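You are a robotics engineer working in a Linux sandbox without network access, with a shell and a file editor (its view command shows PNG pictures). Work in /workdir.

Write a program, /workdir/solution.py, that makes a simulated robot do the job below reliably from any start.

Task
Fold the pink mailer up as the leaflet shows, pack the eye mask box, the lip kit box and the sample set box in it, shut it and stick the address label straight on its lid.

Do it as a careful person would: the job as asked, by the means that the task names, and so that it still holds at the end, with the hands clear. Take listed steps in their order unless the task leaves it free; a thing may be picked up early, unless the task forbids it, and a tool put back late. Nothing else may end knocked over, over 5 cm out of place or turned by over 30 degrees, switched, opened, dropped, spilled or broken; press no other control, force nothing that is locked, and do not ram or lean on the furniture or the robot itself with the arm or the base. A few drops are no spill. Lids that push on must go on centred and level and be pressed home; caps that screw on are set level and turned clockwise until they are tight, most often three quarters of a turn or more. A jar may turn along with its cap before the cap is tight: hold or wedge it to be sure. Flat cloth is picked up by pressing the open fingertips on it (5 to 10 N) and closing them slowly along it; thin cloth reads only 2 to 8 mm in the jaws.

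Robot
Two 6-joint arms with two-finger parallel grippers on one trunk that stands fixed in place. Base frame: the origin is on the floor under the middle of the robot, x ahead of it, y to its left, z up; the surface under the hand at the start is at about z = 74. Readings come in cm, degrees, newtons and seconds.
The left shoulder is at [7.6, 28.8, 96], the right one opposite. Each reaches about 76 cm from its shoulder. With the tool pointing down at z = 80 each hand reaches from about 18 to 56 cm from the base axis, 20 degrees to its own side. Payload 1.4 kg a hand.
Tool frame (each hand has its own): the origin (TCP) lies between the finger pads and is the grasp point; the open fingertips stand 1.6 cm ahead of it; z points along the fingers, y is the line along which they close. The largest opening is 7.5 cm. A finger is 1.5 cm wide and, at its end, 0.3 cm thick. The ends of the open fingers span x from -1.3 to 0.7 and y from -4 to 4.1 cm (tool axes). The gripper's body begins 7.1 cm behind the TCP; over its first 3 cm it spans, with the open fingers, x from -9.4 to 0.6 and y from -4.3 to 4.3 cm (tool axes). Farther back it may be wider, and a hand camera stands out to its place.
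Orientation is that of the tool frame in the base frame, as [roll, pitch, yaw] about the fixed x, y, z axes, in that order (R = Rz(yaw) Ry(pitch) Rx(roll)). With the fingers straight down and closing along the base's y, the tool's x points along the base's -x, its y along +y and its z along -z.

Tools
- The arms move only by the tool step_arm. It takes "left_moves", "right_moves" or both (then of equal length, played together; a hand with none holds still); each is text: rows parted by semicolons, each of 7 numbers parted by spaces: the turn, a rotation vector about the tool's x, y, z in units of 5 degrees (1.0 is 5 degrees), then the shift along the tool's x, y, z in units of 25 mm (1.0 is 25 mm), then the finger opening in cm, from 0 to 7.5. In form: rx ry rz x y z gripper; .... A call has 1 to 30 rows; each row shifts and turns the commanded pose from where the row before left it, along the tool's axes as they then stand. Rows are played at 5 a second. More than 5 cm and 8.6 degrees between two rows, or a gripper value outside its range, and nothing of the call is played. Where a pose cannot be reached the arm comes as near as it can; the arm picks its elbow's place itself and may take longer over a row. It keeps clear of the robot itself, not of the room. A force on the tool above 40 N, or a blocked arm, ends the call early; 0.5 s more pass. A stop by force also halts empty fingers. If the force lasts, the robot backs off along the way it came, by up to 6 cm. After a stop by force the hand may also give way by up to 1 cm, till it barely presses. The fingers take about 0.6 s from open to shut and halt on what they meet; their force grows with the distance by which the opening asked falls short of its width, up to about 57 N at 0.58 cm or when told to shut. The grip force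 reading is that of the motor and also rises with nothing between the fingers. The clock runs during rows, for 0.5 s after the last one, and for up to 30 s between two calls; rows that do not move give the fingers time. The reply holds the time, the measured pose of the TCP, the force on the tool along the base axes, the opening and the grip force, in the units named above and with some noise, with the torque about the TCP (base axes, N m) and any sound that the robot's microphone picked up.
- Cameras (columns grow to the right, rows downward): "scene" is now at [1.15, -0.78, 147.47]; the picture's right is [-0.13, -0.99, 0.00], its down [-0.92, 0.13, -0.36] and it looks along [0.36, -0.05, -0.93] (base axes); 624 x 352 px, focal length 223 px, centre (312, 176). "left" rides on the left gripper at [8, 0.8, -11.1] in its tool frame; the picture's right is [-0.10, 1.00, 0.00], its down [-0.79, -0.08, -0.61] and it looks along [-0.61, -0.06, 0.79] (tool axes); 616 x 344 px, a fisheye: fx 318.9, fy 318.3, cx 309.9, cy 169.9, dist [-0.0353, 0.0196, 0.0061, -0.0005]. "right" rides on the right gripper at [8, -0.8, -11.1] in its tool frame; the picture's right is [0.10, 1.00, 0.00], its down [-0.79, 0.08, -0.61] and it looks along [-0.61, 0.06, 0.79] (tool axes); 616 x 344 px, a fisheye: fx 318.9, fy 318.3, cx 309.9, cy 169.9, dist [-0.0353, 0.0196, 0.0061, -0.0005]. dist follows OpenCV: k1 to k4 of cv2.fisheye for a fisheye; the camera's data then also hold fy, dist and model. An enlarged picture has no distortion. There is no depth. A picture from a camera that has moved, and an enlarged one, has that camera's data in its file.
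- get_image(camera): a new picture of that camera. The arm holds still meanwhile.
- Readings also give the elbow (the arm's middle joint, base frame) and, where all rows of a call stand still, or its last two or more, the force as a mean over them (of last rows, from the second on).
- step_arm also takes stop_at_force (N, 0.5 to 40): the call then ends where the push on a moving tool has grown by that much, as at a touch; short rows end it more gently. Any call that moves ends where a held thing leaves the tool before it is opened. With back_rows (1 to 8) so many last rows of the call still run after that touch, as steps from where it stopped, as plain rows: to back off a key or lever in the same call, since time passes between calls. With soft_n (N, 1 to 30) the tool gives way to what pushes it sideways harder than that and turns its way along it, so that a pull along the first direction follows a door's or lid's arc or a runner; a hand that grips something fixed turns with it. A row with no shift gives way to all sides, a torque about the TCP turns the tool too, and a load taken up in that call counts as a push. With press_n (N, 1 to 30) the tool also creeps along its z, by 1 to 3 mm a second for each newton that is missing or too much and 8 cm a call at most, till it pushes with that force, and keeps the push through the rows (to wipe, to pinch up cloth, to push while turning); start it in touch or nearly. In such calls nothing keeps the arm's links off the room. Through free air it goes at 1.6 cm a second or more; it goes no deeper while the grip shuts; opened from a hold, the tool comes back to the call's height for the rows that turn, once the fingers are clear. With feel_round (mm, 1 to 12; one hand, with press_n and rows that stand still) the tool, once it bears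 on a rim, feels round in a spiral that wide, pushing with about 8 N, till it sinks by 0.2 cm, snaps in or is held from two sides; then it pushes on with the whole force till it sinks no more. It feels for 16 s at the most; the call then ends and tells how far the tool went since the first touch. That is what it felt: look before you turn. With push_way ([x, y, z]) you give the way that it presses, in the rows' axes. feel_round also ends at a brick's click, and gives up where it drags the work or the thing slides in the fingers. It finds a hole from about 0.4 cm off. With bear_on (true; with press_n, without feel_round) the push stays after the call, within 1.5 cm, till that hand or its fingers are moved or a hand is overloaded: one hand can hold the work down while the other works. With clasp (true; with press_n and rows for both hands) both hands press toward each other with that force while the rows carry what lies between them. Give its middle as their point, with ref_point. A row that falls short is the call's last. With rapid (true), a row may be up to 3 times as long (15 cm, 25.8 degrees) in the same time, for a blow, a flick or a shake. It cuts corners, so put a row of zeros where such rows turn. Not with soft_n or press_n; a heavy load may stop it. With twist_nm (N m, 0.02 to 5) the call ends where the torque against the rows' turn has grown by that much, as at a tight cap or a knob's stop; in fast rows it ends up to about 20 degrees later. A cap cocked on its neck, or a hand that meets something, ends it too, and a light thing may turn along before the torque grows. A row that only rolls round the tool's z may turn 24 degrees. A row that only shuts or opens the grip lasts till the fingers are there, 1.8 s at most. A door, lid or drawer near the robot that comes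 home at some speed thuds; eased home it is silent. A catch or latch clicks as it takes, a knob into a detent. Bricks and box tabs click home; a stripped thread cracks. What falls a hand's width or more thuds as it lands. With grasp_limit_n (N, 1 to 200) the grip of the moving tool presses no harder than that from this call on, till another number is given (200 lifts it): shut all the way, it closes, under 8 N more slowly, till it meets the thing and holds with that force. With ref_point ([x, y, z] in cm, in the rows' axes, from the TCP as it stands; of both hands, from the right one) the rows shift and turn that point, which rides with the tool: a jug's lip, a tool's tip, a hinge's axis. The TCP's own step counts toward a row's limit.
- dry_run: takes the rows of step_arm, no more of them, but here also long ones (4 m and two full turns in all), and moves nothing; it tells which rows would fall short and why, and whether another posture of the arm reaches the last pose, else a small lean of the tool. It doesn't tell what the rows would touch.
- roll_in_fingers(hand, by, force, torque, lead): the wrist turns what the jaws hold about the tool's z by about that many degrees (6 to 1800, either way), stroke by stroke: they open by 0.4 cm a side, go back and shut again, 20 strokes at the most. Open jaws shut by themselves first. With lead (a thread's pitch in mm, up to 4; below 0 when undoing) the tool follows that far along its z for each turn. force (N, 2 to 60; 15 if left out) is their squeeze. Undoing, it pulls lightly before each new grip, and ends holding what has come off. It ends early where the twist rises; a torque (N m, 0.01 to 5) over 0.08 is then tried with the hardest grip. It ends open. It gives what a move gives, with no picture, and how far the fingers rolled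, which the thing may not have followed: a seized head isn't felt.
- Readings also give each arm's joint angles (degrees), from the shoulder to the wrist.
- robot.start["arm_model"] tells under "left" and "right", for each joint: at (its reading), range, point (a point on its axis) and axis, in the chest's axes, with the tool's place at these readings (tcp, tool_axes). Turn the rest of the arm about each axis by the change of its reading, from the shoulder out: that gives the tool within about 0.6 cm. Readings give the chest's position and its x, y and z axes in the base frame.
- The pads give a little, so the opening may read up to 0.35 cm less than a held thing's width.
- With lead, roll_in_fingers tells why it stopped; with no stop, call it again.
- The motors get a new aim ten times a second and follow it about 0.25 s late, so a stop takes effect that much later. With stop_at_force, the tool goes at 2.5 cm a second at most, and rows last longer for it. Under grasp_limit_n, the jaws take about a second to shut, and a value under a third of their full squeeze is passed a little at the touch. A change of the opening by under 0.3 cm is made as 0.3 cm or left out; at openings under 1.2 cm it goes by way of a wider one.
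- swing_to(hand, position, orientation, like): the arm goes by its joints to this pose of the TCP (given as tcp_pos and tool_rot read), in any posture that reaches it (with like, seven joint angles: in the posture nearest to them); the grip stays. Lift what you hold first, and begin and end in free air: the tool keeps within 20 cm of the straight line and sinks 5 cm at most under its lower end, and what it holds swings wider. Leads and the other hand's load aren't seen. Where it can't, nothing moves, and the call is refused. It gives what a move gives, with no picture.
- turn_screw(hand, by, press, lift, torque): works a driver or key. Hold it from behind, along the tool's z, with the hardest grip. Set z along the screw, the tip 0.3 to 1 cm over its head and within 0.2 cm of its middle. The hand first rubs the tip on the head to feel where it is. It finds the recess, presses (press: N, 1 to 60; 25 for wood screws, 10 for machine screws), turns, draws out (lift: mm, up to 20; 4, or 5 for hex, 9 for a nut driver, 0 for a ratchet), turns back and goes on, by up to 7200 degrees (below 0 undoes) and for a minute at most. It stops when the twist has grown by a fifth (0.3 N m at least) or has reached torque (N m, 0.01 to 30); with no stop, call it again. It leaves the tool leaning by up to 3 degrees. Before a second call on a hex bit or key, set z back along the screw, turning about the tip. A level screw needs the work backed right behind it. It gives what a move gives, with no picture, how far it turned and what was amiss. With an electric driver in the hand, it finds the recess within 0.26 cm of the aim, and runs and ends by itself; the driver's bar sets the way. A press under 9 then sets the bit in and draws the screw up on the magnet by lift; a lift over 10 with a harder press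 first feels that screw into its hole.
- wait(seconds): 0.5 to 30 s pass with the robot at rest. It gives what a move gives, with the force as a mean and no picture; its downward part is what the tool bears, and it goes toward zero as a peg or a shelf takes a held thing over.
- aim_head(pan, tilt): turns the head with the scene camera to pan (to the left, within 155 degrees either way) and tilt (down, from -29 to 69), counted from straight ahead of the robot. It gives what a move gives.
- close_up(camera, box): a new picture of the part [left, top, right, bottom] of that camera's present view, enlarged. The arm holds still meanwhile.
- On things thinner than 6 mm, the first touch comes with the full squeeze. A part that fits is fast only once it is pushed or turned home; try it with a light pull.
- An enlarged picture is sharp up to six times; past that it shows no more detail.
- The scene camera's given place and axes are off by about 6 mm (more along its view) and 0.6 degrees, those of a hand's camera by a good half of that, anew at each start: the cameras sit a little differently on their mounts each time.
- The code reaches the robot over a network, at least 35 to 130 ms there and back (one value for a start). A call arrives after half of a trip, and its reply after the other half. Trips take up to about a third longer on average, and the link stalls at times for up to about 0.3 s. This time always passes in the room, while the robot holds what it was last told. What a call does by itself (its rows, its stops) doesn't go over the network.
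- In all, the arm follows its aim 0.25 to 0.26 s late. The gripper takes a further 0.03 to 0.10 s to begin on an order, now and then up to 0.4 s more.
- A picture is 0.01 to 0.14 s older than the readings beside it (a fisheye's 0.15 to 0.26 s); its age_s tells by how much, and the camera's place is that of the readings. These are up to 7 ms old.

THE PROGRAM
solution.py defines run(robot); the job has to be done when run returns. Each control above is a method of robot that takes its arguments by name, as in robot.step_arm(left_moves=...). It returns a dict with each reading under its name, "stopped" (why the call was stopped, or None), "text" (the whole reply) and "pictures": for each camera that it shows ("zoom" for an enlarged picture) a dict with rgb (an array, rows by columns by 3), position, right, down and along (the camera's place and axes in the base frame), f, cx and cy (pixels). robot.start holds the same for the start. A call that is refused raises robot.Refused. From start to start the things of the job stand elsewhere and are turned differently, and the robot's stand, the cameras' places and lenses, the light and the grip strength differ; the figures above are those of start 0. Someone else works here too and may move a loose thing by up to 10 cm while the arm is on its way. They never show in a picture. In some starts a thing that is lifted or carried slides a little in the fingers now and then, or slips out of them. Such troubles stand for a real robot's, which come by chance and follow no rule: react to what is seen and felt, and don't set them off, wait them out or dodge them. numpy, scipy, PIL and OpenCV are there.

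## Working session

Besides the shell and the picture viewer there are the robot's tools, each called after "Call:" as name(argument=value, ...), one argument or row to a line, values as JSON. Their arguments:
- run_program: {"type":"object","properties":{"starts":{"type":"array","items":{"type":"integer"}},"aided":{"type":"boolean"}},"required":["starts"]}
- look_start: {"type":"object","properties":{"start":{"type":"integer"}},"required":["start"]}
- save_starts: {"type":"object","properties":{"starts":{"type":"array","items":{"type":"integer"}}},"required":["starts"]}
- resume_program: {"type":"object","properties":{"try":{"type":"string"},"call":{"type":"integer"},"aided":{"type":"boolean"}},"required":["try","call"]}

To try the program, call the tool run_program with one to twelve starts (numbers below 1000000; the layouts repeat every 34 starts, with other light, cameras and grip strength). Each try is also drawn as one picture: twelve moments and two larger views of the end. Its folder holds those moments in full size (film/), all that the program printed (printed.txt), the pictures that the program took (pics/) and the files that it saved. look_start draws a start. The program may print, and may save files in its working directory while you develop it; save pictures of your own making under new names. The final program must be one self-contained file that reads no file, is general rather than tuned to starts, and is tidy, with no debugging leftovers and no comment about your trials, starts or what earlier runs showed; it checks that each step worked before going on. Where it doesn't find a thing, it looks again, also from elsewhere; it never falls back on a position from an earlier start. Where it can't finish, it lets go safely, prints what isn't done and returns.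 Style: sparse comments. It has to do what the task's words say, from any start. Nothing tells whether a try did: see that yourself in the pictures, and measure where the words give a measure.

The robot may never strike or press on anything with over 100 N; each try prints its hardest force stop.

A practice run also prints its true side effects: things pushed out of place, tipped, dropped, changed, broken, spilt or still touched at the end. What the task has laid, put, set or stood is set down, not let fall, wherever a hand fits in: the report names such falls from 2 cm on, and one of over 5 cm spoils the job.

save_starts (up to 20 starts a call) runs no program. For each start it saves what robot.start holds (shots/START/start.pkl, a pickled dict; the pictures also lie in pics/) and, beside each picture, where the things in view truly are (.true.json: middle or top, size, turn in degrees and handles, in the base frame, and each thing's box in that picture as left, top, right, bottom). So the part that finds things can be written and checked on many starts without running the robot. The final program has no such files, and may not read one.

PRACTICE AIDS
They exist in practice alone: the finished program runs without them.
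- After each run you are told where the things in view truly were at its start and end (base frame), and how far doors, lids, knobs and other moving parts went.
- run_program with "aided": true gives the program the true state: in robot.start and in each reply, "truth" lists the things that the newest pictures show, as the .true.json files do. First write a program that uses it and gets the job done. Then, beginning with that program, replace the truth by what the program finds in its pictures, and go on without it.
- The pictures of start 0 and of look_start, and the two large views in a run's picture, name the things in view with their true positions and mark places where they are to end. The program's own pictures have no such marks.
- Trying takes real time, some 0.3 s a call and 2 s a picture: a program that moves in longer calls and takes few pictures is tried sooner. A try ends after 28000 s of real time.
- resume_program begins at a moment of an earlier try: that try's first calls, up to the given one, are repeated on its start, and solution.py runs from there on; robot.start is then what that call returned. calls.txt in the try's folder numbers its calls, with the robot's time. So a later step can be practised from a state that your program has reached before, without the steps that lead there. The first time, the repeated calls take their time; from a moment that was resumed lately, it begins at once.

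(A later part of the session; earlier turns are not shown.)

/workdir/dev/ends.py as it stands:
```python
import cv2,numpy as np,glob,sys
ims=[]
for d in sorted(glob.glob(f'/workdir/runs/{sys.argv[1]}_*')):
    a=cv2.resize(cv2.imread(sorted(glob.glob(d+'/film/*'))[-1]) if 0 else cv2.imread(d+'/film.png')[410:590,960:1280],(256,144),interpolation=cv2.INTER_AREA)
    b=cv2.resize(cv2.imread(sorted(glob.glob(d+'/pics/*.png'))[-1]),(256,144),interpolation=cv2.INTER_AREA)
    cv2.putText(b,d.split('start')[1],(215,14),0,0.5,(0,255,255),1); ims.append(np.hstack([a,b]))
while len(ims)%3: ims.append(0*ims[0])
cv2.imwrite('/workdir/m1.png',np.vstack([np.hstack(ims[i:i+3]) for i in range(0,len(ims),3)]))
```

Call:
run_program(
  starts=[274,275,276,277,278,279,280,281,282,283,284,285],
)

```text
start 274: the program ran to its end; ended at 641 s after 303 calls; force stops 1, the hardest at 40 N; side effects: none; picture: runs/157_start274/film.png
truly, at the start (base frame, cm): pink mailer middle [37.9, -0.3, 74.1], turned -75.0 degrees; eye mask box middle [31.5, -22.7, 74.8], turned -128.0 degrees; pink mailer inside top [38.3, -0.2, 74.3], turned -75.0 degrees; lip kit box middle [46.1, -30.5, 74.8], turned -76.0 degrees; sample set box middle [66.7, -17.3, 74.8], turned 161.0 degrees; address label middle [47.1, 41.1, 81.5], turned -82.0 degrees; pink mailer left outer wall middle [34.7, 11.8, 74.1], turned to -0.0 degrees (shut 90.0, open 0.0); pink mailer left front ear middle [26.3, 8.7, 74.1], turned to -0.0 degrees (shut 90.0, open 0.0); pink mailer left wall top middle [33.8, 15.1, 74.1], turned to 0.0 degrees (shut 90.0, open 0.0); pink mailer left inner wall middle [33.0, 18.5, 74.1], turned to 0.0 degrees (shut 90.0, open 0.0); pink mailer front wall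 middle [29.2, -2.6, 74.1], turned to 0.0 degrees (shut 90.0, open 0.0); pink mailer left back ear middle [43.6, 13.2, 74.1], turned to 0.0 degrees (shut 90.0, open 0.0); pink mailer right front ear middle [32.2, -13.8, 74.1], turned to -0.0 degrees (shut 90.0, open 0.0); pink mailer back wall middle [46.7, 2.0, 74.1], turned to -0.0 degrees (shut 90.0, open 0.0); pink mailer right outer wall middle [41.1, -12.4, 74.1], turned to -0.0 degrees (shut 90.0, open 0.0); pink mailer right wall top middle [42.0, -15.8, 74.1], turned to 0.0 degrees (shut 90.0, open 0.0)
truly, at the end (base frame, cm): pink mailer middle [42.4, 6.2, 74.1], turned -81.0 degrees; address label middle [42.9, 4.6, 80.4], turned -81.0 degrees; label feeder middle [50.6, 41.6, 77.7], turned -82.0 degrees; pink mailer left wall top middle [41.0, 15.1, 80.5], turned to 82.6 degrees (shut 90.0, open 0.0); pink mailer left front ear middle [37.7, 14.6, 77.2], turned to 89.5 degrees (shut 90.0, open 0.0); pink mailer left outer wall middle [41.0, 15.5, 77.3], turned to 89.6 degrees (shut 90.0, open 0.0); pink mailer left inner wall middle [41.1, 14.8, 77.4], turned to 96.7 degrees (shut 90.0, open 0.0); pink mailer left lid wing middle [41.3, 13.8, 77.9], turned to 103.1 degrees (shut 90.0, open 0.0)
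truly, parts that move: pink mailer left outer wall turns from 90 (shut) to 0 (open) degrees: -0 at the start, -0 to 90.4 on the way, 89.6 at the end; pink mailer left front ear turns from 90 (shut) to 0 (open) degrees: -0 at the start, -0 to 154.8 on the way, 89.5 at the end; pink mailer left wall top turns from 90 (shut) to 0 (open) degrees: 0 at the start, 0 to 99.6 on the way, 82.6 at the end; pink mailer left inner wall turns from 90 (shut) to 0 (open) degrees: 0 at the start, 0 to 106.6 on the way, 96.7 at the end; pink mailer front wall turns from 90 (shut) to 0 (open) degrees: 0 at the start, 0 to 89.6 on the way, 89.4 at the end; pink mailer left back ear turns from 90 (shut) to 0 (open) degrees: 0 at the start, -0.7 to 151.7 on the way, 89.5 at the end; pink mailer right front ear turns from 90 (shut) to 0 (open) degrees: -0 at the start, -0 to 172 on the way, 89.5 at the end; pink mailer back wall turns from 90 (shut) to 0 (open) degrees: -0 at the start, -1.2 to 137.6 on the way, 91 at the end
The mailer is folded, packed, shut and labelled.

start 275: the program ran to its end; ended at 713 s after 345 calls; force stops 0; side effects: none; picture: runs/157_start275/film.png
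truly, at the start (base frame, cm): pink mailer middle [41.5, 2.6, 74.1], turned 124.0 degrees; eye mask box middle [24.2, -31.2, 74.8], turned 8.0 degrees; pink mailer inside top [41.2, 2.4, 74.3], turned 124.0 degrees; lip kit box middle [45.0, -27.3, 74.8], turned -180.0 degrees; sample set box middle [55.2, -24.7, 74.8], turned -53.0 degrees; address label middle [29.7, 32.4, 81.5], turned -87.0 degrees; pink mailer right outer wall middle [34.6, 13.1, 74.1], turned to -0.0 degrees (shut 90.0, open 0.0); pink mailer right wall top middle [32.7, 16.0, 74.1], turned to 0.0 degrees (shut 90.0, open 0.0); pink mailer left lid wing middle [32.3, -16.1, 74.1], turned to 0.0 degrees (shut 90.0, open 0.0); pink mailer right back ear middle [27.7, 7.4, 74.1], turned to 0.0 degrees (shut 90.0, open 0.0); pink mailer right inner wall middle [30.8, 18.8, 74.1], turned to 0.0 degrees (shut 90.0, open 0.0); pink mailer left back ear middle [40.5, -12.0, 74.1], turned to 0.0 degrees (shut 90.0, open 0.0); pink mailer right front ear middle [42.5, 17.2, 74.1], turned to -0.0 degrees (shut 90.0, open 0.0); pink mailer back wall middle [34.0, -2.4, 74.1], turned to -0.0 degrees (shut 90.0, open 0.0); pink mailer lid middle [26.5, -7.3, 74.1], turned to -0.0 degrees (shut 90.0, open 0.0); pink mailer right lid wing middle [20.7, 1.5, 74.1], turned to 0.0 degrees (shut 90.0, open 0.0)
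truly, at the end (base frame, cm): pink mailer middle [43.3, 6.2, 74.1], turned -82.0 degrees; address label middle [43.6, 4.4, 80.4], turned -81.0 degrees; label feeder middle [33.3, 32.6, 77.7], turned -87.0 degrees; mailer leaflet middle [58.4, 41.2, 87.3], turned -90.0 degrees; pink mailer left wall top middle [42.0, 15.2, 80.5], turned to 86.8 degrees (shut 90.0, open 0.0); pink mailer left outer wall middle [42.0, 15.5, 77.3], turned to 89.6 degrees (shut 90.0, open 0.0); pink mailer left inner wall middle [42.1, 14.8, 77.4], turned to 92.5 degrees (shut 90.0, open 0.0); pink mailer left lid wing middle [42.3, 13.8, 77.9], turned to 103.1 degrees (shut 90.0, open 0.0)
truly, parts that move: pink mailer right outer wall turns from 90 (shut) to 0 (open) degrees: -0 at the start, -3.5 to 90.4 on the way, 89.6 at the end; pink mailer right wall top turns from 90 (shut) to 0 (open) degrees: 0 at the start, 0 to 99.2 on the way, 83 at the end; pink mailer left lid wing turns from 90 (shut) to 0 (open) degrees: 0 at the start, -1.5 to 172 on the way, 103.1 at the end; pink mailer right back ear turns from 90 (shut) to 0 (open) degrees: 0 at the start, -1.3 to 152.8 on the way, 89.5 at the end; pink mailer right inner wall turns from 90 (shut) to 0 (open) degrees: 0 at the start, 0 to 109.9 on the way, 96.3 at the end; pink mailer left back ear turns from 90 (shut) to 0 (open) degrees: 0 at the start, -1.2 to 157.4 on the way, 89.5 at the end; pink mailer right front ear turns from 90 (shut) to 0 (open) degrees: -0 at the start, -0 to 172 on the way, 89.5 at the end; pink mailer back wall turns from 90 (shut) to 0 (open) degrees: -0 at the start, -0.9 to 138 on the way, 90.9 at the end
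The mailer is folded, packed, shut and labelled.

start 276: the program ran to its end; ended at 654 s after 309 calls; force stops 0; side effects: none; picture: runs/157_start276/film.png
truly, at the start (base frame, cm): pink mailer middle [36.6, -5.0, 74.1], turned -91.0 degrees; eye mask box middle [46.0, -43.1, 74.8], turned -52.0 degrees; pink mailer inside top [37.0, -5.0, 74.3], turned -91.0 degrees; lip kit box middle [29.1, -38.5, 74.8], turned -45.0 degrees; sample set box middle [51.3, -26.4, 74.8], turned 76.0 degrees; address label middle [39.3, 32.5, 81.5], turned -111.0 degrees; pink mailer left front ear middle [27.9, 6.7, 74.1], turned to -0.0 degrees (shut 90.0, open 0.0); pink mailer front wall middle [27.6, -4.9, 74.1], turned to 0.0 degrees (shut 90.0, open 0.0); pink mailer left outer wall middle [36.9, 7.5, 74.1], turned to -0.0 degrees (shut 90.0, open 0.0); pink mailer left wall top middle [36.9, 11.0, 74.1], turned to 0.0 degrees (shut 90.0, open 0.0); pink mailer left inner wall middle [37.0, 14.4, 74.1], turned to 0.0 degrees (shut 90.0, open 0.0); pink mailer right inner wall middle [36.3, -24.4, 74.1], turned to 0.0 degrees (shut 90.0, open 0.0); pink mailer right wall top middle [36.4, -21.0, 74.1], turned to 0.0 degrees (shut 90.0, open 0.0); pink mailer left back ear middle [45.8, 6.4, 74.1], turned to 0.0 degrees (shut 90.0, open 0.0); pink mailer right front ear middle [27.5, -16.5, 74.1], turned to -0.0 degrees (shut 90.0, open 0.0); pink mailer right outer wall middle [36.4, -17.5, 74.1], turned to -0.0 degrees (shut 90.0, open 0.0)
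truly, at the end (base frame, cm): pink mailer middle [43.9, 6.6, 74.1], turned -81.0 degrees; address label middle [44.3, 4.8, 80.4], turned -82.0 degrees; label feeder middle [42.6, 31.2, 77.7], turned -111.0 degrees; pink mailer left wall top middle [42.5, 15.5, 80.5], turned to 81.5 degrees (shut 90.0, open 0.0); pink mailer left front ear middle [39.2, 15.0, 77.2], turned to 89.6 degrees (shut 90.0, open 0.0); pink mailer left outer wall middle [42.4, 15.9, 77.3], turned to 89.6 degrees (shut 90.0, open 0.0); pink mailer left inner wall middle [42.5, 15.2, 77.5], turned to 97.8 degrees (shut 90.0, open 0.0); pink mailer left lid wing middle [42.7, 14.2, 77.9], turned to 103.1 degrees (shut 90.0, open 0.0); mailer leaflet middle [63.4, 36.2, 87.3], turned -90.0 degrees
truly, parts that move: pink mailer left front ear turns from 90 (shut) to 0 (open) degrees: -0 at the start, -0 to 161.8 on the way, 89.6 at the end; pink mailer front wall turns from 90 (shut) to 0 (open) degrees: 0 at the start, 0 to 89.5 on the way, 89.3 at the end; pink mailer left outer wall turns from 90 (shut) to 0 (open) degrees: -0 at the start, -0 to 90.6 on the way, 89.6 at the end; pink mailer left wall top turns from 90 (shut) to 0 (open) degrees: 0 at the start, 0 to 98.5 on the way, 81.5 at the end; pink mailer left inner wall turns from 90 (shut) to 0 (open) degrees: 0 at the start, 0 to 107.6 on the way, 97.8 at the end; pink mailer right inner wall turns from 90 (shut) to 0 (open) degrees: 0 at the start, 0 to 105.2 on the way, 97.5 at the end; pink mailer right wall top turns from 90 (shut) to 0 (open) degrees: 0 at the start, 0 to 99.5 on the way, 81.8 at the end; pink mailer left back ear turns from 90 (shut) to 0 (open) degrees: 0 at the start, -1.1 to 165.1 on the way, 89.6 at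 the end
The mailer is folded, packed, shut and labelled.

start 277: the program ran to its end; ended at 725 s after 344 calls; force stops 0; side effects: none; picture: runs/157_start277/film.png
truly, at the start (base frame, cm): pink mailer middle [33.0, -2.2, 74.1], turned -109.0 degrees; eye mask box middle [24.2, -36.3, 74.8], turned 22.0 degrees; pink mailer inside top [33.3, -2.3, 74.3], turned -109.0 degrees; lip kit box middle [36.4, -29.7, 74.8], turned -155.0 degrees; sample set box middle [53.1, -34.4, 74.8], turned -57.0 degrees; address label middle [30.9, 36.2, 81.5], turned -103.0 degrees; pink mailer front wall middle [24.4, 0.7, 74.1], turned to 0.0 degrees (shut 90.0, open 0.0); pink mailer right inner wall middle [26.7, -20.6, 74.1], turned to 0.0 degrees (shut 90.0, open 0.0); pink mailer right wall top middle [27.8, -17.3, 74.1], turned to 0.0 degrees (shut 90.0, open 0.0); pink mailer left front ear middle [28.2, 11.7, 74.1], turned to -0.0 degrees (shut 90.0, open 0.0); pink mailer right back ear middle [37.7, -16.1, 74.1], turned to 0.0 degrees (shut 90.0, open 0.0); pink mailer right outer wall middle [29.0, -14.0, 74.1], turned to -0.0 degrees (shut 90.0, open 0.0); pink mailer left outer wall middle [37.0, 9.7, 74.1], turned to -0.0 degrees (shut 90.0, open 0.0); pink mailer right front ear middle [20.8, -10.3, 74.1], turned to -0.0 degrees (shut 90.0, open 0.0); pink mailer back wall middle [41.5, -5.1, 74.1], turned to -0.0 degrees (shut 90.0, open 0.0); pink mailer left wall top middle [38.1, 13.0, 74.1], turned to 0.0 degrees (shut 90.0, open 0.0)
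truly, at the end (base frame, cm): pink mailer middle [42.3, -2.3, 74.1], turned -96.0 degrees; address label middle [41.9, -4.2, 80.4], turned -96.0 degrees; label feeder middle [34.3, 35.3, 77.7], turned -103.0 degrees; mailer leaflet middle [58.6, 33.3, 87.3], turned -88.0 degrees; pink mailer right wall top middle [41.3, -11.3, 80.5], turned to 80.8 degrees (shut 90.0, open 0.0); pink mailer right front ear middle [38.0, -10.9, 77.2], turned to 89.5 degrees (shut 90.0, open 0.0); pink mailer right outer wall middle [41.2, -11.6, 77.3], turned to 89.6 degrees (shut 90.0, open 0.0); pink mailer right inner wall middle [41.3, -10.9, 77.5], turned to 98.5 degrees (shut 90.0, open 0.0); pink mailer right lid wing middle [41.5, -10.0, 77.9], turned to 103.0 degrees (shut 90.0, open 0.0)
truly, parts that move: pink mailer front wall turns from 90 (shut) to 0 (open) degrees: 0 at the start, 0 to 90.7 on the way, 89.4 at the end; pink mailer right inner wall turns from 90 (shut) to 0 (open) degrees: 0 at the start, 0 to 107.3 on the way, 98.5 at the end; pink mailer right wall top turns from 90 (shut) to 0 (open) degrees: 0 at the start, 0 to 99 on the way, 80.8 at the end; pink mailer left front ear turns from 90 (shut) to 0 (open) degrees: -0 at the start, -0 to 147.1 on the way, 89.5 at the end; pink mailer right back ear turns from 90 (shut) to 0 (open) degrees: 0 at the start, -0.4 to 149.4 on the way, 89.5 at the end; pink mailer right outer wall turns from 90 (shut) to 0 (open) degrees: -0 at the start, -0.1 to 90.5 on the way, 89.6 at the end; pink mailer left outer wall turns from 90 (shut) to 0 (open) degrees: -0 at the start, -0 to 90.4 on the way, 89.6 at the end; pink mailer right front ear turns from 90 (shut) to 0 (open) degrees: -0 at the start, -0 to 172 on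 the way, 89.5 at the end
The mailer is folded, packed, shut and labelled.

start 278: the program ran to its end; ended at 649 s after 306 calls; force stops 0; side effects: none; picture: runs/157_start278/film.png
truly, at the start (base frame, cm): pink mailer middle [23.9, 6.4, 74.1], turned -94.0 degrees; eye mask box middle [40.1, -33.2, 74.8], turned -136.0 degrees; pink mailer inside top [24.3, 6.4, 74.3], turned -94.0 degrees; lip kit box middle [24.3, -38.7, 74.8], turned -130.0 degrees; sample set box middle [33.4, -16.1, 74.8], turned 48.0 degrees; address label middle [30.5, 43.0, 81.5], turned -116.0 degrees; pink mailer right inner wall middle [22.5, -12.9, 74.1], turned to 0.0 degrees (shut 90.0, open 0.0); pink mailer right back ear middle [32.0, -5.8, 74.1], turned to 0.0 degrees (shut 90.0, open 0.0); pink mailer right wall top middle [22.8, -9.5, 74.1], turned to 0.0 degrees (shut 90.0, open 0.0); pink mailer back wall middle [32.9, 5.8, 74.1], turned to -0.0 degrees (shut 90.0, open 0.0); pink mailer right lid wing middle [41.1, -5.3, 74.1], turned to 0.0 degrees (shut 90.0, open 0.0); pink mailer right outer wall middle [23.0, -6.0, 74.1], turned to -0.0 degrees (shut 90.0, open 0.0); pink mailer front wall middle [14.9, 7.1, 74.1], turned to -0.0 degrees (shut 90.0, open 0.0); pink mailer left outer wall middle [24.7, 18.9, 74.1], turned to -0.0 degrees (shut 90.0, open 0.0); pink mailer left back ear middle [33.6, 17.4, 74.1], turned to 0.0 degrees (shut 90.0, open 0.0); pink mailer lid middle [41.8, 5.2, 74.1], turned to -0.0 degrees (shut 90.0, open 0.0)
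truly, at the end (base frame, cm): pink mailer middle [43.3, -1.5, 74.1], turned -107.0 degrees; pink mailer inside top [43.6, -1.6, 74.3], turned -107.0 degrees; address label middle [42.5, -3.5, 80.4], turned -108.0 degrees; label feeder middle [33.7, 41.5, 77.7], turned -116.0 degrees; mailer leaflet middle [58.1, 40.4, 87.3], turned -91.0 degrees; pink mailer right wall top middle [40.6, -10.1, 80.5], turned to 83.5 degrees (shut 90.0, open 0.0); pink mailer right outer wall middle [40.5, -10.4, 77.3], turned to 89.6 degrees (shut 90.0, open 0.0); pink mailer right front ear middle [37.4, -9.1, 77.2], turned to 89.6 degrees (shut 90.0, open 0.0); pink mailer right inner wall middle [40.7, -9.7, 77.4], turned to 95.8 degrees (shut 90.0, open 0.0); pink mailer right lid wing middle [41.0, -8.8, 77.9], turned to 103.0 degrees (shut 90.0, open 0.0)
truly, parts that move: pink mailer right inner wall turns from 90 (shut) to 0 (open) degrees: 0 at the start, 0 to 110 on the way, 95.8 at the end; pink mailer right back ear turns from 90 (shut) to 0 (open) degrees: 0 at the start, 0 to 148.6 on the way, 89.5 at the end; pink mailer right wall top turns from 90 (shut) to 0 (open) degrees: 0 at the start, 0 to 99.3 on the way, 83.5 at the end; pink mailer back wall turns from 90 (shut) to 0 (open) degrees: -0 at the start, -1.2 to 137.4 on the way, 91 at the end; pink mailer right lid wing turns from 90 (shut) to 0 (open) degrees: 0 at the start, -14.9 to 172 on the way, 103 at the end; pink mailer right outer wall turns from 90 (shut) to 0 (open) degrees: -0 at the start, -1.4 to 90.4 on the way, 89.6 at the end; pink mailer front wall turns from 90 (shut) to 0 (open) degrees: -0 at the start, -0 to 89.4 on the way, 89.4 at the end; pink mailer left outer wall turns from 90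 (shut) to 0 (open) degrees: -0 at the start, -0 to 90.4 on the way, 89.6 at the end
The mailer is folded, packed, shut and labelled.

start 279: the program ran to its end; ended at 661 s after 320 calls; force stops 0; side effects: none; picture: runs/157_start279/film.png
truly, at the start (base frame, cm): pink mailer middle [31.3, 10.9, 74.1], turned -86.0 degrees; eye mask box middle [51.9, -9.0, 74.8], turned -11.0 degrees; pink mailer inside top [31.7, 10.9, 74.3], turned -86.0 degrees; lip kit box middle [30.5, -30.5, 74.8], turned -5.0 degrees; sample set box middle [45.9, -24.3, 74.8], turned -78.0 degrees; address label middle [39.5, 49.3, 81.5], turned -55.0 degrees; pink mailer right inner wall middle [32.6, -8.5, 74.1], turned to 0.0 degrees (shut 90.0, open 0.0); pink mailer right wall top middle [32.4, -5.1, 74.1], turned to 0.0 degrees (shut 90.0, open 0.0); pink mailer right outer wall middle [32.1, -1.6, 74.1], turned to -0.0 degrees (shut 90.0, open 0.0); pink mailer right front ear middle [23.2, -1.4, 74.1], turned to -0.0 degrees (shut 90.0, open 0.0); pink mailer right back ear middle [41.0, -0.1, 74.1], turned to 0.0 degrees (shut 90.0, open 0.0); pink mailer front wall middle [22.3, 10.2, 74.1], turned to 0.0 degrees (shut 90.0, open 0.0); pink mailer left outer wall middle [30.4, 23.3, 74.1], turned to -0.0 degrees (shut 90.0, open 0.0); pink mailer back wall middle [40.3, 11.5, 74.1], turned to -0.0 degrees (shut 90.0, open 0.0); pink mailer left front ear middle [21.6, 21.8, 74.1], turned to -0.0 degrees (shut 90.0, open 0.0); pink mailer left back ear middle [39.4, 23.1, 74.1], turned to 0.0 degrees (shut 90.0, open 0.0)
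truly, at the end (base frame, cm): pink mailer middle [43.0, 6.3, 74.1], turned -80.0 degrees; address label middle [43.5, 4.2, 80.4], turned -80.0 degrees; label feeder middle [42.4, 51.3, 77.7], turned -55.0 degrees; pink mailer left wall top middle [41.5, 15.1, 80.5], turned to 81.8 degrees (shut 90.0, open 0.0); pink mailer left front ear middle [38.2, 14.6, 77.2], turned to 89.5 degrees (shut 90.0, open 0.0); pink mailer left outer wall middle [41.4, 15.5, 77.3], turned to 89.6 degrees (shut 90.0, open 0.0); pink mailer left inner wall middle [41.6, 14.8, 77.4], turned to 97.5 degrees (shut 90.0, open 0.0); pink mailer left lid wing middle [41.8, 13.8, 77.9], turned to 103.1 degrees (shut 90.0, open 0.0); mailer leaflet middle [62.8, 52.1, 87.3], turned -89.0 degrees
truly, parts that move: pink mailer right inner wall turns from 90 (shut) to 0 (open) degrees: 0 at the start, 0 to 107.6 on the way, 98.5 at the end; pink mailer right wall top turns from 90 (shut) to 0 (open) degrees: 0 at the start, 0 to 99.2 on the way, 80.8 at the end; pink mailer right outer wall turns from 90 (shut) to 0 (open) degrees: -0 at the start, -0.4 to 90.4 on the way, 89.6 at the end; pink mailer right front ear turns from 90 (shut) to 0 (open) degrees: -0 at the start, -0 to 172 on the way, 89.5 at the end; pink mailer right back ear turns from 90 (shut) to 0 (open) degrees: 0 at the start, -1.1 to 134.8 on the way, 89.5 at the end; pink mailer front wall turns from 90 (shut) to 0 (open) degrees: 0 at the start, 0 to 89.5 on the way, 89.3 at the end; pink mailer left outer wall turns from 90 (shut) to 0 (open) degrees: -0 at the start, -0 to 90.6 on the way, 89.6 at the end; pink mailer back wall turns from 90 (shut) to 0 (open) degrees: -0 at the start, -0.9 to 137.2 on the way, 91.1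 at the end
The mailer is folded, packed, shut and labelled.

start 280: the program ran to its end; ended at 744 s after 333 calls; force stops 0; side effects: none; picture: runs/157_start280/film.png
truly, at the start (base frame, cm): pink mailer middle [46.8, -4.7, 74.1], turned -7.0 degrees; eye mask box middle [30.7, -37.2, 74.8], turned -133.0 degrees; pink mailer inside top [46.9, -4.3, 74.3], turned -7.0 degrees; lip kit box middle [44.8, -32.1, 74.8], turned 125.0 degrees; sample set box middle [34.8, -22.2, 74.8], turned 162.0 degrees; address label middle [37.2, 43.9, 81.5], turned -91.0 degrees; pink mailer left back ear middle [36.3, 5.5, 74.1], turned to 0.0 degrees (shut 90.0, open 0.0); pink mailer left inner wall middle [27.6, -2.4, 74.1], turned to 0.0 degrees (shut 90.0, open 0.0); pink mailer left wall top middle [31.0, -2.8, 74.1], turned to 0.0 degrees (shut 90.0, open 0.0); pink mailer left outer wall middle [34.4, -3.2, 74.1], turned to -0.0 degrees (shut 90.0, open 0.0); pink mailer left lid wing middle [38.5, 14.4, 74.1], turned to 0.0 degrees (shut 90.0, open 0.0); pink mailer left front ear middle [34.3, -12.2, 74.1], turned to -0.0 degrees (shut 90.0, open 0.0); pink mailer front wall middle [45.8, -13.6, 74.1], turned to 0.0 degrees (shut 90.0, open 0.0); pink mailer back wall middle [47.9, 4.3, 74.1], turned to -0.0 degrees (shut 90.0, open 0.0); pink mailer lid middle [48.9, 13.2, 74.1], turned to -0.0 degrees (shut 90.0, open 0.0); pink mailer right front ear middle [57.4, -14.9, 74.1], turned to -0.0 degrees (shut 90.0, open 0.0)
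truly, at the end (base frame, cm): pink mailer middle [47.9, -0.3, 74.1], turned -98.0 degrees; address label middle [47.6, -2.1, 80.4], turned -98.0 degrees; label feeder middle [40.7, 43.8, 77.7], turned -91.0 degrees; mailer leaflet middle [62.2, 46.7, 87.3], turned -88.0 degrees; pink mailer right wall top middle [46.7, -9.2, 80.5], turned to 81.3 degrees (shut 90.0, open 0.0)
truly, parts that move: pink mailer left back ear turns from 90 (shut) to 0 (open) degrees: 0 at the start, -0.1 to 159.6 on the way, 89.8 at the end; pink mailer left inner wall turns from 90 (shut) to 0 (open) degrees: 0 at the start, 0 to 109.8 on the way, 94.6 at the end; pink mailer left wall top turns from 90 (shut) to 0 (open) degrees: 0 at the start, 0 to 98.7 on the way, 84.7 at the end; pink mailer left outer wall turns from 90 (shut) to 0 (open) degrees: -0 at the start, -0 to 90.4 on the way, 89.6 at the end; pink mailer left lid wing turns from 90 (shut) to 0 (open) degrees: 0 at the start, -1.5 to 172 on the way, 103 at the end; pink mailer left front ear turns from 90 (shut) to 0 (open) degrees: -0 at the start, -0 to 165.6 on the way, 89.8 at the end; pink mailer front wall turns from 90 (shut) to 0 (open) degrees: 0 at the start, 0 to 89.5 on the way, 89.4 at the end; pink mailer back wall turns from 90 (shut) to 0 (open) degrees: -0 at the start, -0.8 to 137.6 on the way, 91 at the end
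The mailer is folded, packed, shut and labelled.

start 281: the program ran to its end; ended at 643 s after 294 calls; force stops 0; side effects: none; picture: runs/157_start281/film.png
truly, at the start (base frame, cm): pink mailer middle [43.9, 5.1, 74.1], turned -77.0 degrees; eye mask box middle [36.2, -18.3, 74.8], turned 75.0 degrees; pink mailer inside top [44.3, 5.2, 74.3], turned -77.0 degrees; lip kit box middle [49.4, -34.8, 74.8], turned 86.0 degrees; sample set box middle [58.5, -29.7, 74.8], turned 117.0 degrees; address label middle [43.5, 49.9, 81.5], turned -95.0 degrees; label feeder middle [47.0, 49.5, 77.7], turned -95.0 degrees; mailer leaflet middle [66.7, 51.6, 87.3], turned -93.0 degrees; pink mailer left inner wall middle [39.6, 24.0, 74.1], turned to 0.0 degrees (shut 90.0, open 0.0); pink mailer left wall top middle [40.4, 20.7, 74.1], turned to 0.0 degrees (shut 90.0, open 0.0); pink mailer left outer wall middle [41.1, 17.3, 74.1], turned to -0.0 degrees (shut 90.0, open 0.0); pink mailer left back ear middle [50.0, 18.4, 74.1], turned to 0.0 degrees (shut 90.0, open 0.0); pink mailer left front ear middle [32.6, 14.5, 74.1], turned to -0.0 degrees (shut 90.0, open 0.0)
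truly, at the end (base frame, cm): pink mailer middle [43.5, 6.3, 74.1], turned -81.0 degrees; address label middle [43.8, 4.6, 80.4], turned -81.0 degrees; label feeder middle [47.0, 49.5, 77.7], turned -95.0 degrees; pink mailer left wall top middle [42.1, 15.3, 80.5], turned to 84.1 degrees (shut 90.0, open 0.0); pink mailer left outer wall middle [42.0, 15.6, 77.3], turned to 89.6 degrees (shut 90.0, open 0.0); pink mailer left inner wall middle [42.1, 14.9, 77.4], turned to 95.2 degrees (shut 90.0, open 0.0); pink mailer left lid wing middle [42.4, 13.9, 77.9], turned to 103.1 degrees (shut 90.0, open 0.0)
truly, parts that move: pink mailer left inner wall turns from 90 (shut) to 0 (open) degrees: 0 at the start, 0 to 109.7 on the way, 95.2 at the end; pink mailer left wall top turns from 90 (shut) to 0 (open) degrees: 0 at the start, 0 to 98.4 on the way, 84.1 at the end; pink mailer left outer wall turns from 90 (shut) to 0 (open) degrees: -0 at the start, -0 to 90.6 on the way, 89.6 at the end; pink mailer left back ear turns from 90 (shut) to 0 (open) degrees: 0 at the start, -1.1 to 165.8 on the way, 89.5 at the end; pink mailer left front ear turns from 90 (shut) to 0 (open) degrees: -0 at the start, -0 to 167 on the way, 89.5 at the end; pink mailer right front ear turns from 90 (shut) to 0 (open) degrees: -0 at the start, -0 to 172 on the way, 89.5 at the end; pink mailer front wall turns from 90 (shut) to 0 (open) degrees: 0 at the start, 0 to 89.5 on the way, 89.4 at the end; pink mailer right outer wall turns from 90 (shut) to 0 (open) degrees: -0 at the start, -2.8 to 90.4 on the way, 89.6 at the end
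The mailer is folded, packed, shut and labelled.

start 282: the program ran to its end; ended at 656 s after 311 calls; force stops 0; side effects: none; picture: runs/157_start282/film.png
truly, at the start (base frame, cm): pink mailer middle [34.0, 19.6, 74.1], turned -98.0 degrees; eye mask box middle [31.1, -13.4, 74.8], turned 109.0 degrees; pink mailer inside top [34.4, 19.6, 74.3], turned -98.0 degrees; lip kit box middle [32.4, -26.3, 74.8], turned -60.0 degrees; sample set box middle [54.7, -2.1, 74.8], turned 85.0 degrees; address label middle [34.7, 56.2, 81.5], turned -57.0 degrees; pink mailer right inner wall middle [31.1, 0.4, 74.1], turned to 0.0 degrees (shut 90.0, open 0.0); pink mailer right wall top middle [31.6, 3.8, 74.1], turned to 0.0 degrees (shut 90.0, open 0.0); pink mailer right outer wall middle [32.1, 7.2, 74.1], turned to -0.0 degrees (shut 90.0, open 0.0); pink mailer right front ear middle [23.4, 9.4, 74.1], turned to -0.0 degrees (shut 90.0, open 0.0); pink mailer left front ear middle [26.9, 32.4, 74.1], turned to -0.0 degrees (shut 90.0, open 0.0); pink mailer front wall middle [25.1, 20.9, 74.1], turned to -0.0 degrees (shut 90.0, open 0.0); pink mailer left outer wall middle [35.8, 32.0, 74.1], turned to -0.0 degrees (shut 90.0, open 0.0); pink mailer left wall top middle [36.3, 35.4, 74.1], turned to 0.0 degrees (shut 90.0, open 0.0); pink mailer right back ear middle [41.1, 6.8, 74.1], turned to 0.0 degrees (shut 90.0, open 0.0); pink mailer left inner wall middle [36.8, 38.8, 74.1], turned to 0.0 degrees (shut 90.0, open 0.0)
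truly, at the end (base frame, cm): pink mailer middle [42.9, 5.9, 74.1], turned -81.0 degrees; address label middle [43.4, 4.2, 80.4], turned -81.0 degrees; label feeder middle [37.7, 58.1, 77.7], turned -57.0 degrees; pink mailer left wall top middle [41.5, 14.8, 80.5], turned to 82.0 degrees (shut 90.0, open 0.0); pink mailer left front ear middle [38.2, 14.3, 77.2], turned to 89.5 degrees (shut 90.0, open 0.0); pink mailer left outer wall middle [41.5, 15.2, 77.3], turned to 89.6 degrees (shut 90.0, open 0.0); pink mailer left inner wall middle [41.6, 14.5, 77.4], turned to 97.3 degrees (shut 90.0, open 0.0); pink mailer left lid wing middle [41.8, 13.5, 77.9], turned to 103.1 degrees (shut 90.0, open 0.0); mailer leaflet middle [63.2, 56.1, 87.3], turned -86.0 degrees
truly, parts that move: pink mailer right inner wall turns from 90 (shut) to 0 (open) degrees: 0 at the start, 0 to 107.5 on the way, 98.6 at the end; pink mailer right wall top turns from 90 (shut) to 0 (open) degrees: 0 at the start, 0 to 99.2 on the way, 80.7 at the end; pink mailer right outer wall turns from 90 (shut) to 0 (open) degrees: -0 at the start, -1.9 to 90.4 on the way, 89.6 at the end; pink mailer right front ear turns from 90 (shut) to 0 (open) degrees: -0 at the start, -0 to 172 on the way, 89.5 at the end; pink mailer left front ear turns from 90 (shut) to 0 (open) degrees: -0 at the start, -0 to 164 on the way, 89.5 at the end; pink mailer front wall turns from 90 (shut) to 0 (open) degrees: -0 at the start, -0 to 89.9 on the way, 89.4 at the end; pink mailer left outer wall turns from 90 (shut) to 0 (open) degrees: -0 at the start, -0 to 90.5 on the way, 89.6 at the end; pink mailer left wall top turns from 90 (shut) to 0 (open) degrees: 0 at the start, 0 to 98.2 on the way, 82 at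 the end
The mailer is folded, packed, shut and labelled.

start 283: the program ran to its end; ended at 669 s after 311 calls; force stops 0; side effects: none; picture: runs/157_start283/film.png
truly, at the start (base frame, cm): pink mailer middle [31.9, 8.5, 74.1], turned -102.0 degrees; eye mask box middle [34.5, -26.3, 74.8], turned 163.0 degrees; pink mailer inside top [32.3, 8.5, 74.3], turned -102.0 degrees; lip kit box middle [38.7, -14.8, 74.8], turned -117.0 degrees; sample set box middle [58.4, -19.6, 74.8], turned -55.0 degrees; address label middle [25.1, 46.1, 81.5], turned -114.0 degrees; pink mailer right inner wall middle [27.8, -10.4, 74.1], turned to 0.0 degrees (shut 90.0, open 0.0); pink mailer right wall top middle [28.5, -7.1, 74.1], turned to 0.0 degrees (shut 90.0, open 0.0); pink mailer right outer wall middle [29.3, -3.7, 74.1], turned to -0.0 degrees (shut 90.0, open 0.0); pink mailer right back ear middle [38.2, -4.7, 74.1], turned to 0.0 degrees (shut 90.0, open 0.0); pink mailer right front ear middle [20.7, -0.9, 74.1], turned to -0.0 degrees (shut 90.0, open 0.0); pink mailer front wall middle [23.1, 10.4, 74.1], turned to 0.0 degrees (shut 90.0, open 0.0); pink mailer right lid wing middle [47.3, -5.5, 74.1], turned to 0.0 degrees (shut 90.0, open 0.0); pink mailer left outer wall middle [34.5, 20.8, 74.1], turned to -0.0 degrees (shut 90.0, open 0.0); pink mailer left front ear middle [25.6, 21.8, 74.1], turned to -0.0 degrees (shut 90.0, open 0.0); pink mailer back wall middle [40.8, 6.6, 74.1], turned to -0.0 degrees (shut 90.0, open 0.0)
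truly, at the end (base frame, cm): pink mailer middle [46.2, -0.3, 74.1], turned -99.0 degrees; address label middle [45.6, -2.4, 80.4], turned -99.0 degrees; label feeder middle [28.4, 44.6, 77.7], turned -114.0 degrees; mailer leaflet middle [56.1, 46.1, 87.3], turned -93.0 degrees; pink mailer right wall top middle [44.8, -9.2, 80.5], turned to 81.2 degrees (shut 90.0, open 0.0)
truly, parts that move: pink mailer right inner wall turns from 90 (shut) to 0 (open) degrees: 0 at the start, 0 to 106.1 on the way, 98 at the end; pink mailer right wall top turns from 90 (shut) to 0 (open) degrees: 0 at the start, 0 to 99.5 on the way, 81.2 at the end; pink mailer right outer wall turns from 90 (shut) to 0 (open) degrees: -0 at the start, -0 to 90.4 on the way, 89.6 at the end; pink mailer right back ear turns from 90 (shut) to 0 (open) degrees: 0 at the start, -1.4 to 151.7 on the way, 89.5 at the end; pink mailer right front ear turns from 90 (shut) to 0 (open) degrees: -0 at the start, -0 to 172 on the way, 89.5 at the end; pink mailer front wall turns from 90 (shut) to 0 (open) degrees: 0 at the start, 0 to 89.9 on the way, 89.4 at the end; pink mailer right lid wing turns from 90 (shut) to 0 (open) degrees: 0 at the start, -12.5 to 172 on the way, 103.1 at the end; pink mailer left outer wall turns from 90 (shut) to 0 (open) degrees: -0 at the start, -0 to 90.6 on the way, 90.4 at the end
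The mailer is folded, packed, shut and labelled.

start 284: the program ran to its end; ended at 749 s after 367 calls; force stops 0; side effects: none; picture: runs/157_start284/film.png
truly, at the start (base frame, cm): pink mailer middle [38.6, 5.5, 74.1], turned -127.0 degrees; eye mask box middle [31.8, -35.0, 74.8], turned -57.0 degrees; pink mailer inside top [38.9, 5.2, 74.3], turned -127.0 degrees; lip kit box middle [45.5, -26.2, 74.8], turned 126.0 degrees; sample set box middle [32.3, -23.3, 74.8], turned -89.0 degrees; address label middle [23.9, 45.1, 81.5], turned -78.0 degrees; pink mailer front wall middle [31.4, 10.9, 74.1], turned to 0.0 degrees (shut 90.0, open 0.0); pink mailer left front ear middle [38.5, 20.1, 74.1], turned to -0.0 degrees (shut 90.0, open 0.0); pink mailer right front ear middle [24.5, 1.5, 74.1], turned to -0.0 degrees (shut 90.0, open 0.0); pink mailer right back ear middle [38.7, -9.2, 74.1], turned to 0.0 degrees (shut 90.0, open 0.0); pink mailer right inner wall middle [26.9, -10.0, 74.1], turned to 0.0 degrees (shut 90.0, open 0.0); pink mailer right wall top middle [29.0, -7.3, 74.1], turned to 0.0 degrees (shut 90.0, open 0.0); pink mailer right lid wing middle [46.7, -13.8, 74.1], turned to 0.0 degrees (shut 90.0, open 0.0); pink mailer left outer wall middle [46.1, 15.5, 74.1], turned to -0.0 degrees (shut 90.0, open 0.0); pink mailer right outer wall middle [31.1, -4.5, 74.1], turned to -0.0 degrees (shut 90.0, open 0.0); pink mailer left wall top middle [48.2, 18.2, 74.1], turned to 0.0 degrees (shut 90.0, open 0.0)
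truly, at the end (base frame, cm): pink mailer middle [47.3, 0.5, 74.1], turned -96.0 degrees; address label middle [47.2, -1.1, 80.4], turned -95.0 degrees; label feeder middle [27.3, 45.6, 77.7], turned -80.0 degrees; mailer leaflet middle [53.8, 51.1, 87.3], turned -88.0 degrees; pink mailer right wall top middle [46.4, -8.5, 80.5], turned to 83.0 degrees (shut 90.0, open 0.0)
truly, parts that move: pink mailer front wall turns from 90 (shut) to 0 (open) degrees: 0 at the start, 0 to 89.8 on the way, 89.4 at the end; pink mailer left front ear turns from 90 (shut) to 0 (open) degrees: -0 at the start, -0 to 169.5 on the way, 90.4 at the end; pink mailer right front ear turns from 90 (shut) to 0 (open) degrees: -0 at the start, -0 to 172 on the way, 89.7 at the end; pink mailer right back ear turns from 90 (shut) to 0 (open) degrees: 0 at the start, -0.6 to 157.5 on the way, 89.5 at the end; pink mailer right inner wall turns from 90 (shut) to 0 (open) degrees: 0 at the start, 0 to 110.3 on the way, 96.3 at the end; pink mailer right wall top turns from 90 (shut) to 0 (open) degrees: 0 at the start, 0 to 98.1 on the way, 83 at the end; pink mailer right lid wing turns from 90 (shut) to 0 (open) degrees: 0 at the start, -26.2 to 172 on the way, 103.1 at the end; pink mailer left outer wall turns from 90 (shut) to 0 (open) degrees: -0 at the start, -0 to 90.7 on the way, 90.4 at the end
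The mailer is folded, packed, shut and labelled.

start 285: the program ran to its end; ended at 692 s after 322 calls; force stops 0; side effects: none; picture: runs/157_start285/film.png
truly, at the start (base frame, cm): pink mailer middle [41.2, 1.5, 74.1], turned -96.0 degrees; eye mask box middle [37.9, -34.9, 74.8], turned 92.0 degrees; pink mailer inside top [41.6, 1.4, 74.3], turned -96.0 degrees; lip kit box middle [46.6, -30.1, 74.8], turned 76.0 degrees; sample set box middle [55.6, -30.7, 74.8], turned -32.0 degrees; address label middle [40.5, 35.6, 81.5], turned -91.0 degrees; pink mailer left front ear middle [33.5, 14.0, 74.1], turned to -0.0 degrees (shut 90.0, open 0.0); pink mailer front wall middle [32.2, 2.4, 74.1], turned to 0.0 degrees (shut 90.0, open 0.0); pink mailer left outer wall middle [42.5, 13.9, 74.1], turned to -0.0 degrees (shut 90.0, open 0.0); pink mailer left wall top middle [42.9, 17.4, 74.1], turned to 0.0 degrees (shut 90.0, open 0.0); pink mailer left inner wall middle [43.2, 20.8, 74.1], turned to 0.0 degrees (shut 90.0, open 0.0); pink mailer left back ear middle [51.3, 12.1, 74.1], turned to 0.0 degrees (shut 90.0, open 0.0); pink mailer right front ear middle [31.1, -9.1, 74.1], turned to -0.0 degrees (shut 90.0, open 0.0); pink mailer back wall middle [50.2, 0.5, 74.1], turned to -0.0 degrees (shut 90.0, open 0.0); pink mailer right outer wall middle [39.8, -11.0, 74.1], turned to -0.0 degrees (shut 90.0, open 0.0); label feeder middle [44.1, 35.5, 77.7], turned -91.0 degrees
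truly, at the end (base frame, cm): pink mailer middle [42.8, 5.8, 74.1], turned -80.0 degrees; address label middle [43.2, 4.2, 80.4], turned -81.0 degrees; label feeder middle [44.1, 35.5, 77.7], turned -91.0 degrees; pink mailer left wall top middle [41.2, 14.7, 80.5], turned to 83.8 degrees (shut 90.0, open 0.0); pink mailer left outer wall middle [41.2, 15.0, 77.3], turned to 89.6 degrees (shut 90.0, open 0.0); pink mailer left inner wall middle [41.3, 14.3, 77.4], turned to 95.5 degrees (shut 90.0, open 0.0); pink mailer left lid wing middle [41.5, 13.4, 77.9], turned to 103.1 degrees (shut 90.0, open 0.0); mailer leaflet middle [62.1, 40.4, 87.3], turned -89.0 degrees
truly, parts that move: pink mailer left front ear turns from 90 (shut) to 0 (open) degrees: -0 at the start, -0 to 151.4 on the way, 89.5 at the end; pink mailer front wall turns from 90 (shut) to 0 (open) degrees: 0 at the start, 0 to 89.5 on the way, 89.3 at the end; pink mailer left outer wall turns from 90 (shut) to 0 (open) degrees: -0 at the start, -0 to 90.4 on the way, 89.6 at the end; pink mailer left wall top turns from 90 (shut) to 0 (open) degrees: 0 at the start, 0 to 98.7 on the way, 83.8 at the end; pink mailer left inner wall turns from 90 (shut) to 0 (open) degrees: 0 at the start, 0 to 98.8 on the way, 95.5 at the end; pink mailer left back ear turns from 90 (shut) to 0 (open) degrees: 0 at the start, -0.2 to 158.4 on the way, 89.5 at the end; pink mailer right front ear turns from 90 (shut) to 0 (open) degrees: -0 at the start, -0 to 172 on the way, 89.5 at the end; pink mailer back wall turns from 90 (shut) to 0 (open) degrees: -0 at the start, -0.7 to 137.2 on the way, 91 at the end
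The mailer is folded, packed, shut and labelled.
```

```bash
cd /workdir && python dev/ends.py 157 && cp m1.png m157.png && cat runs/157_start274/printed.txt | tail -20 && grep -n -i "stop" runs/157_start274/calls.txt | head -20
```

```text
The mailer is folded, packed, shut and labelled.
```

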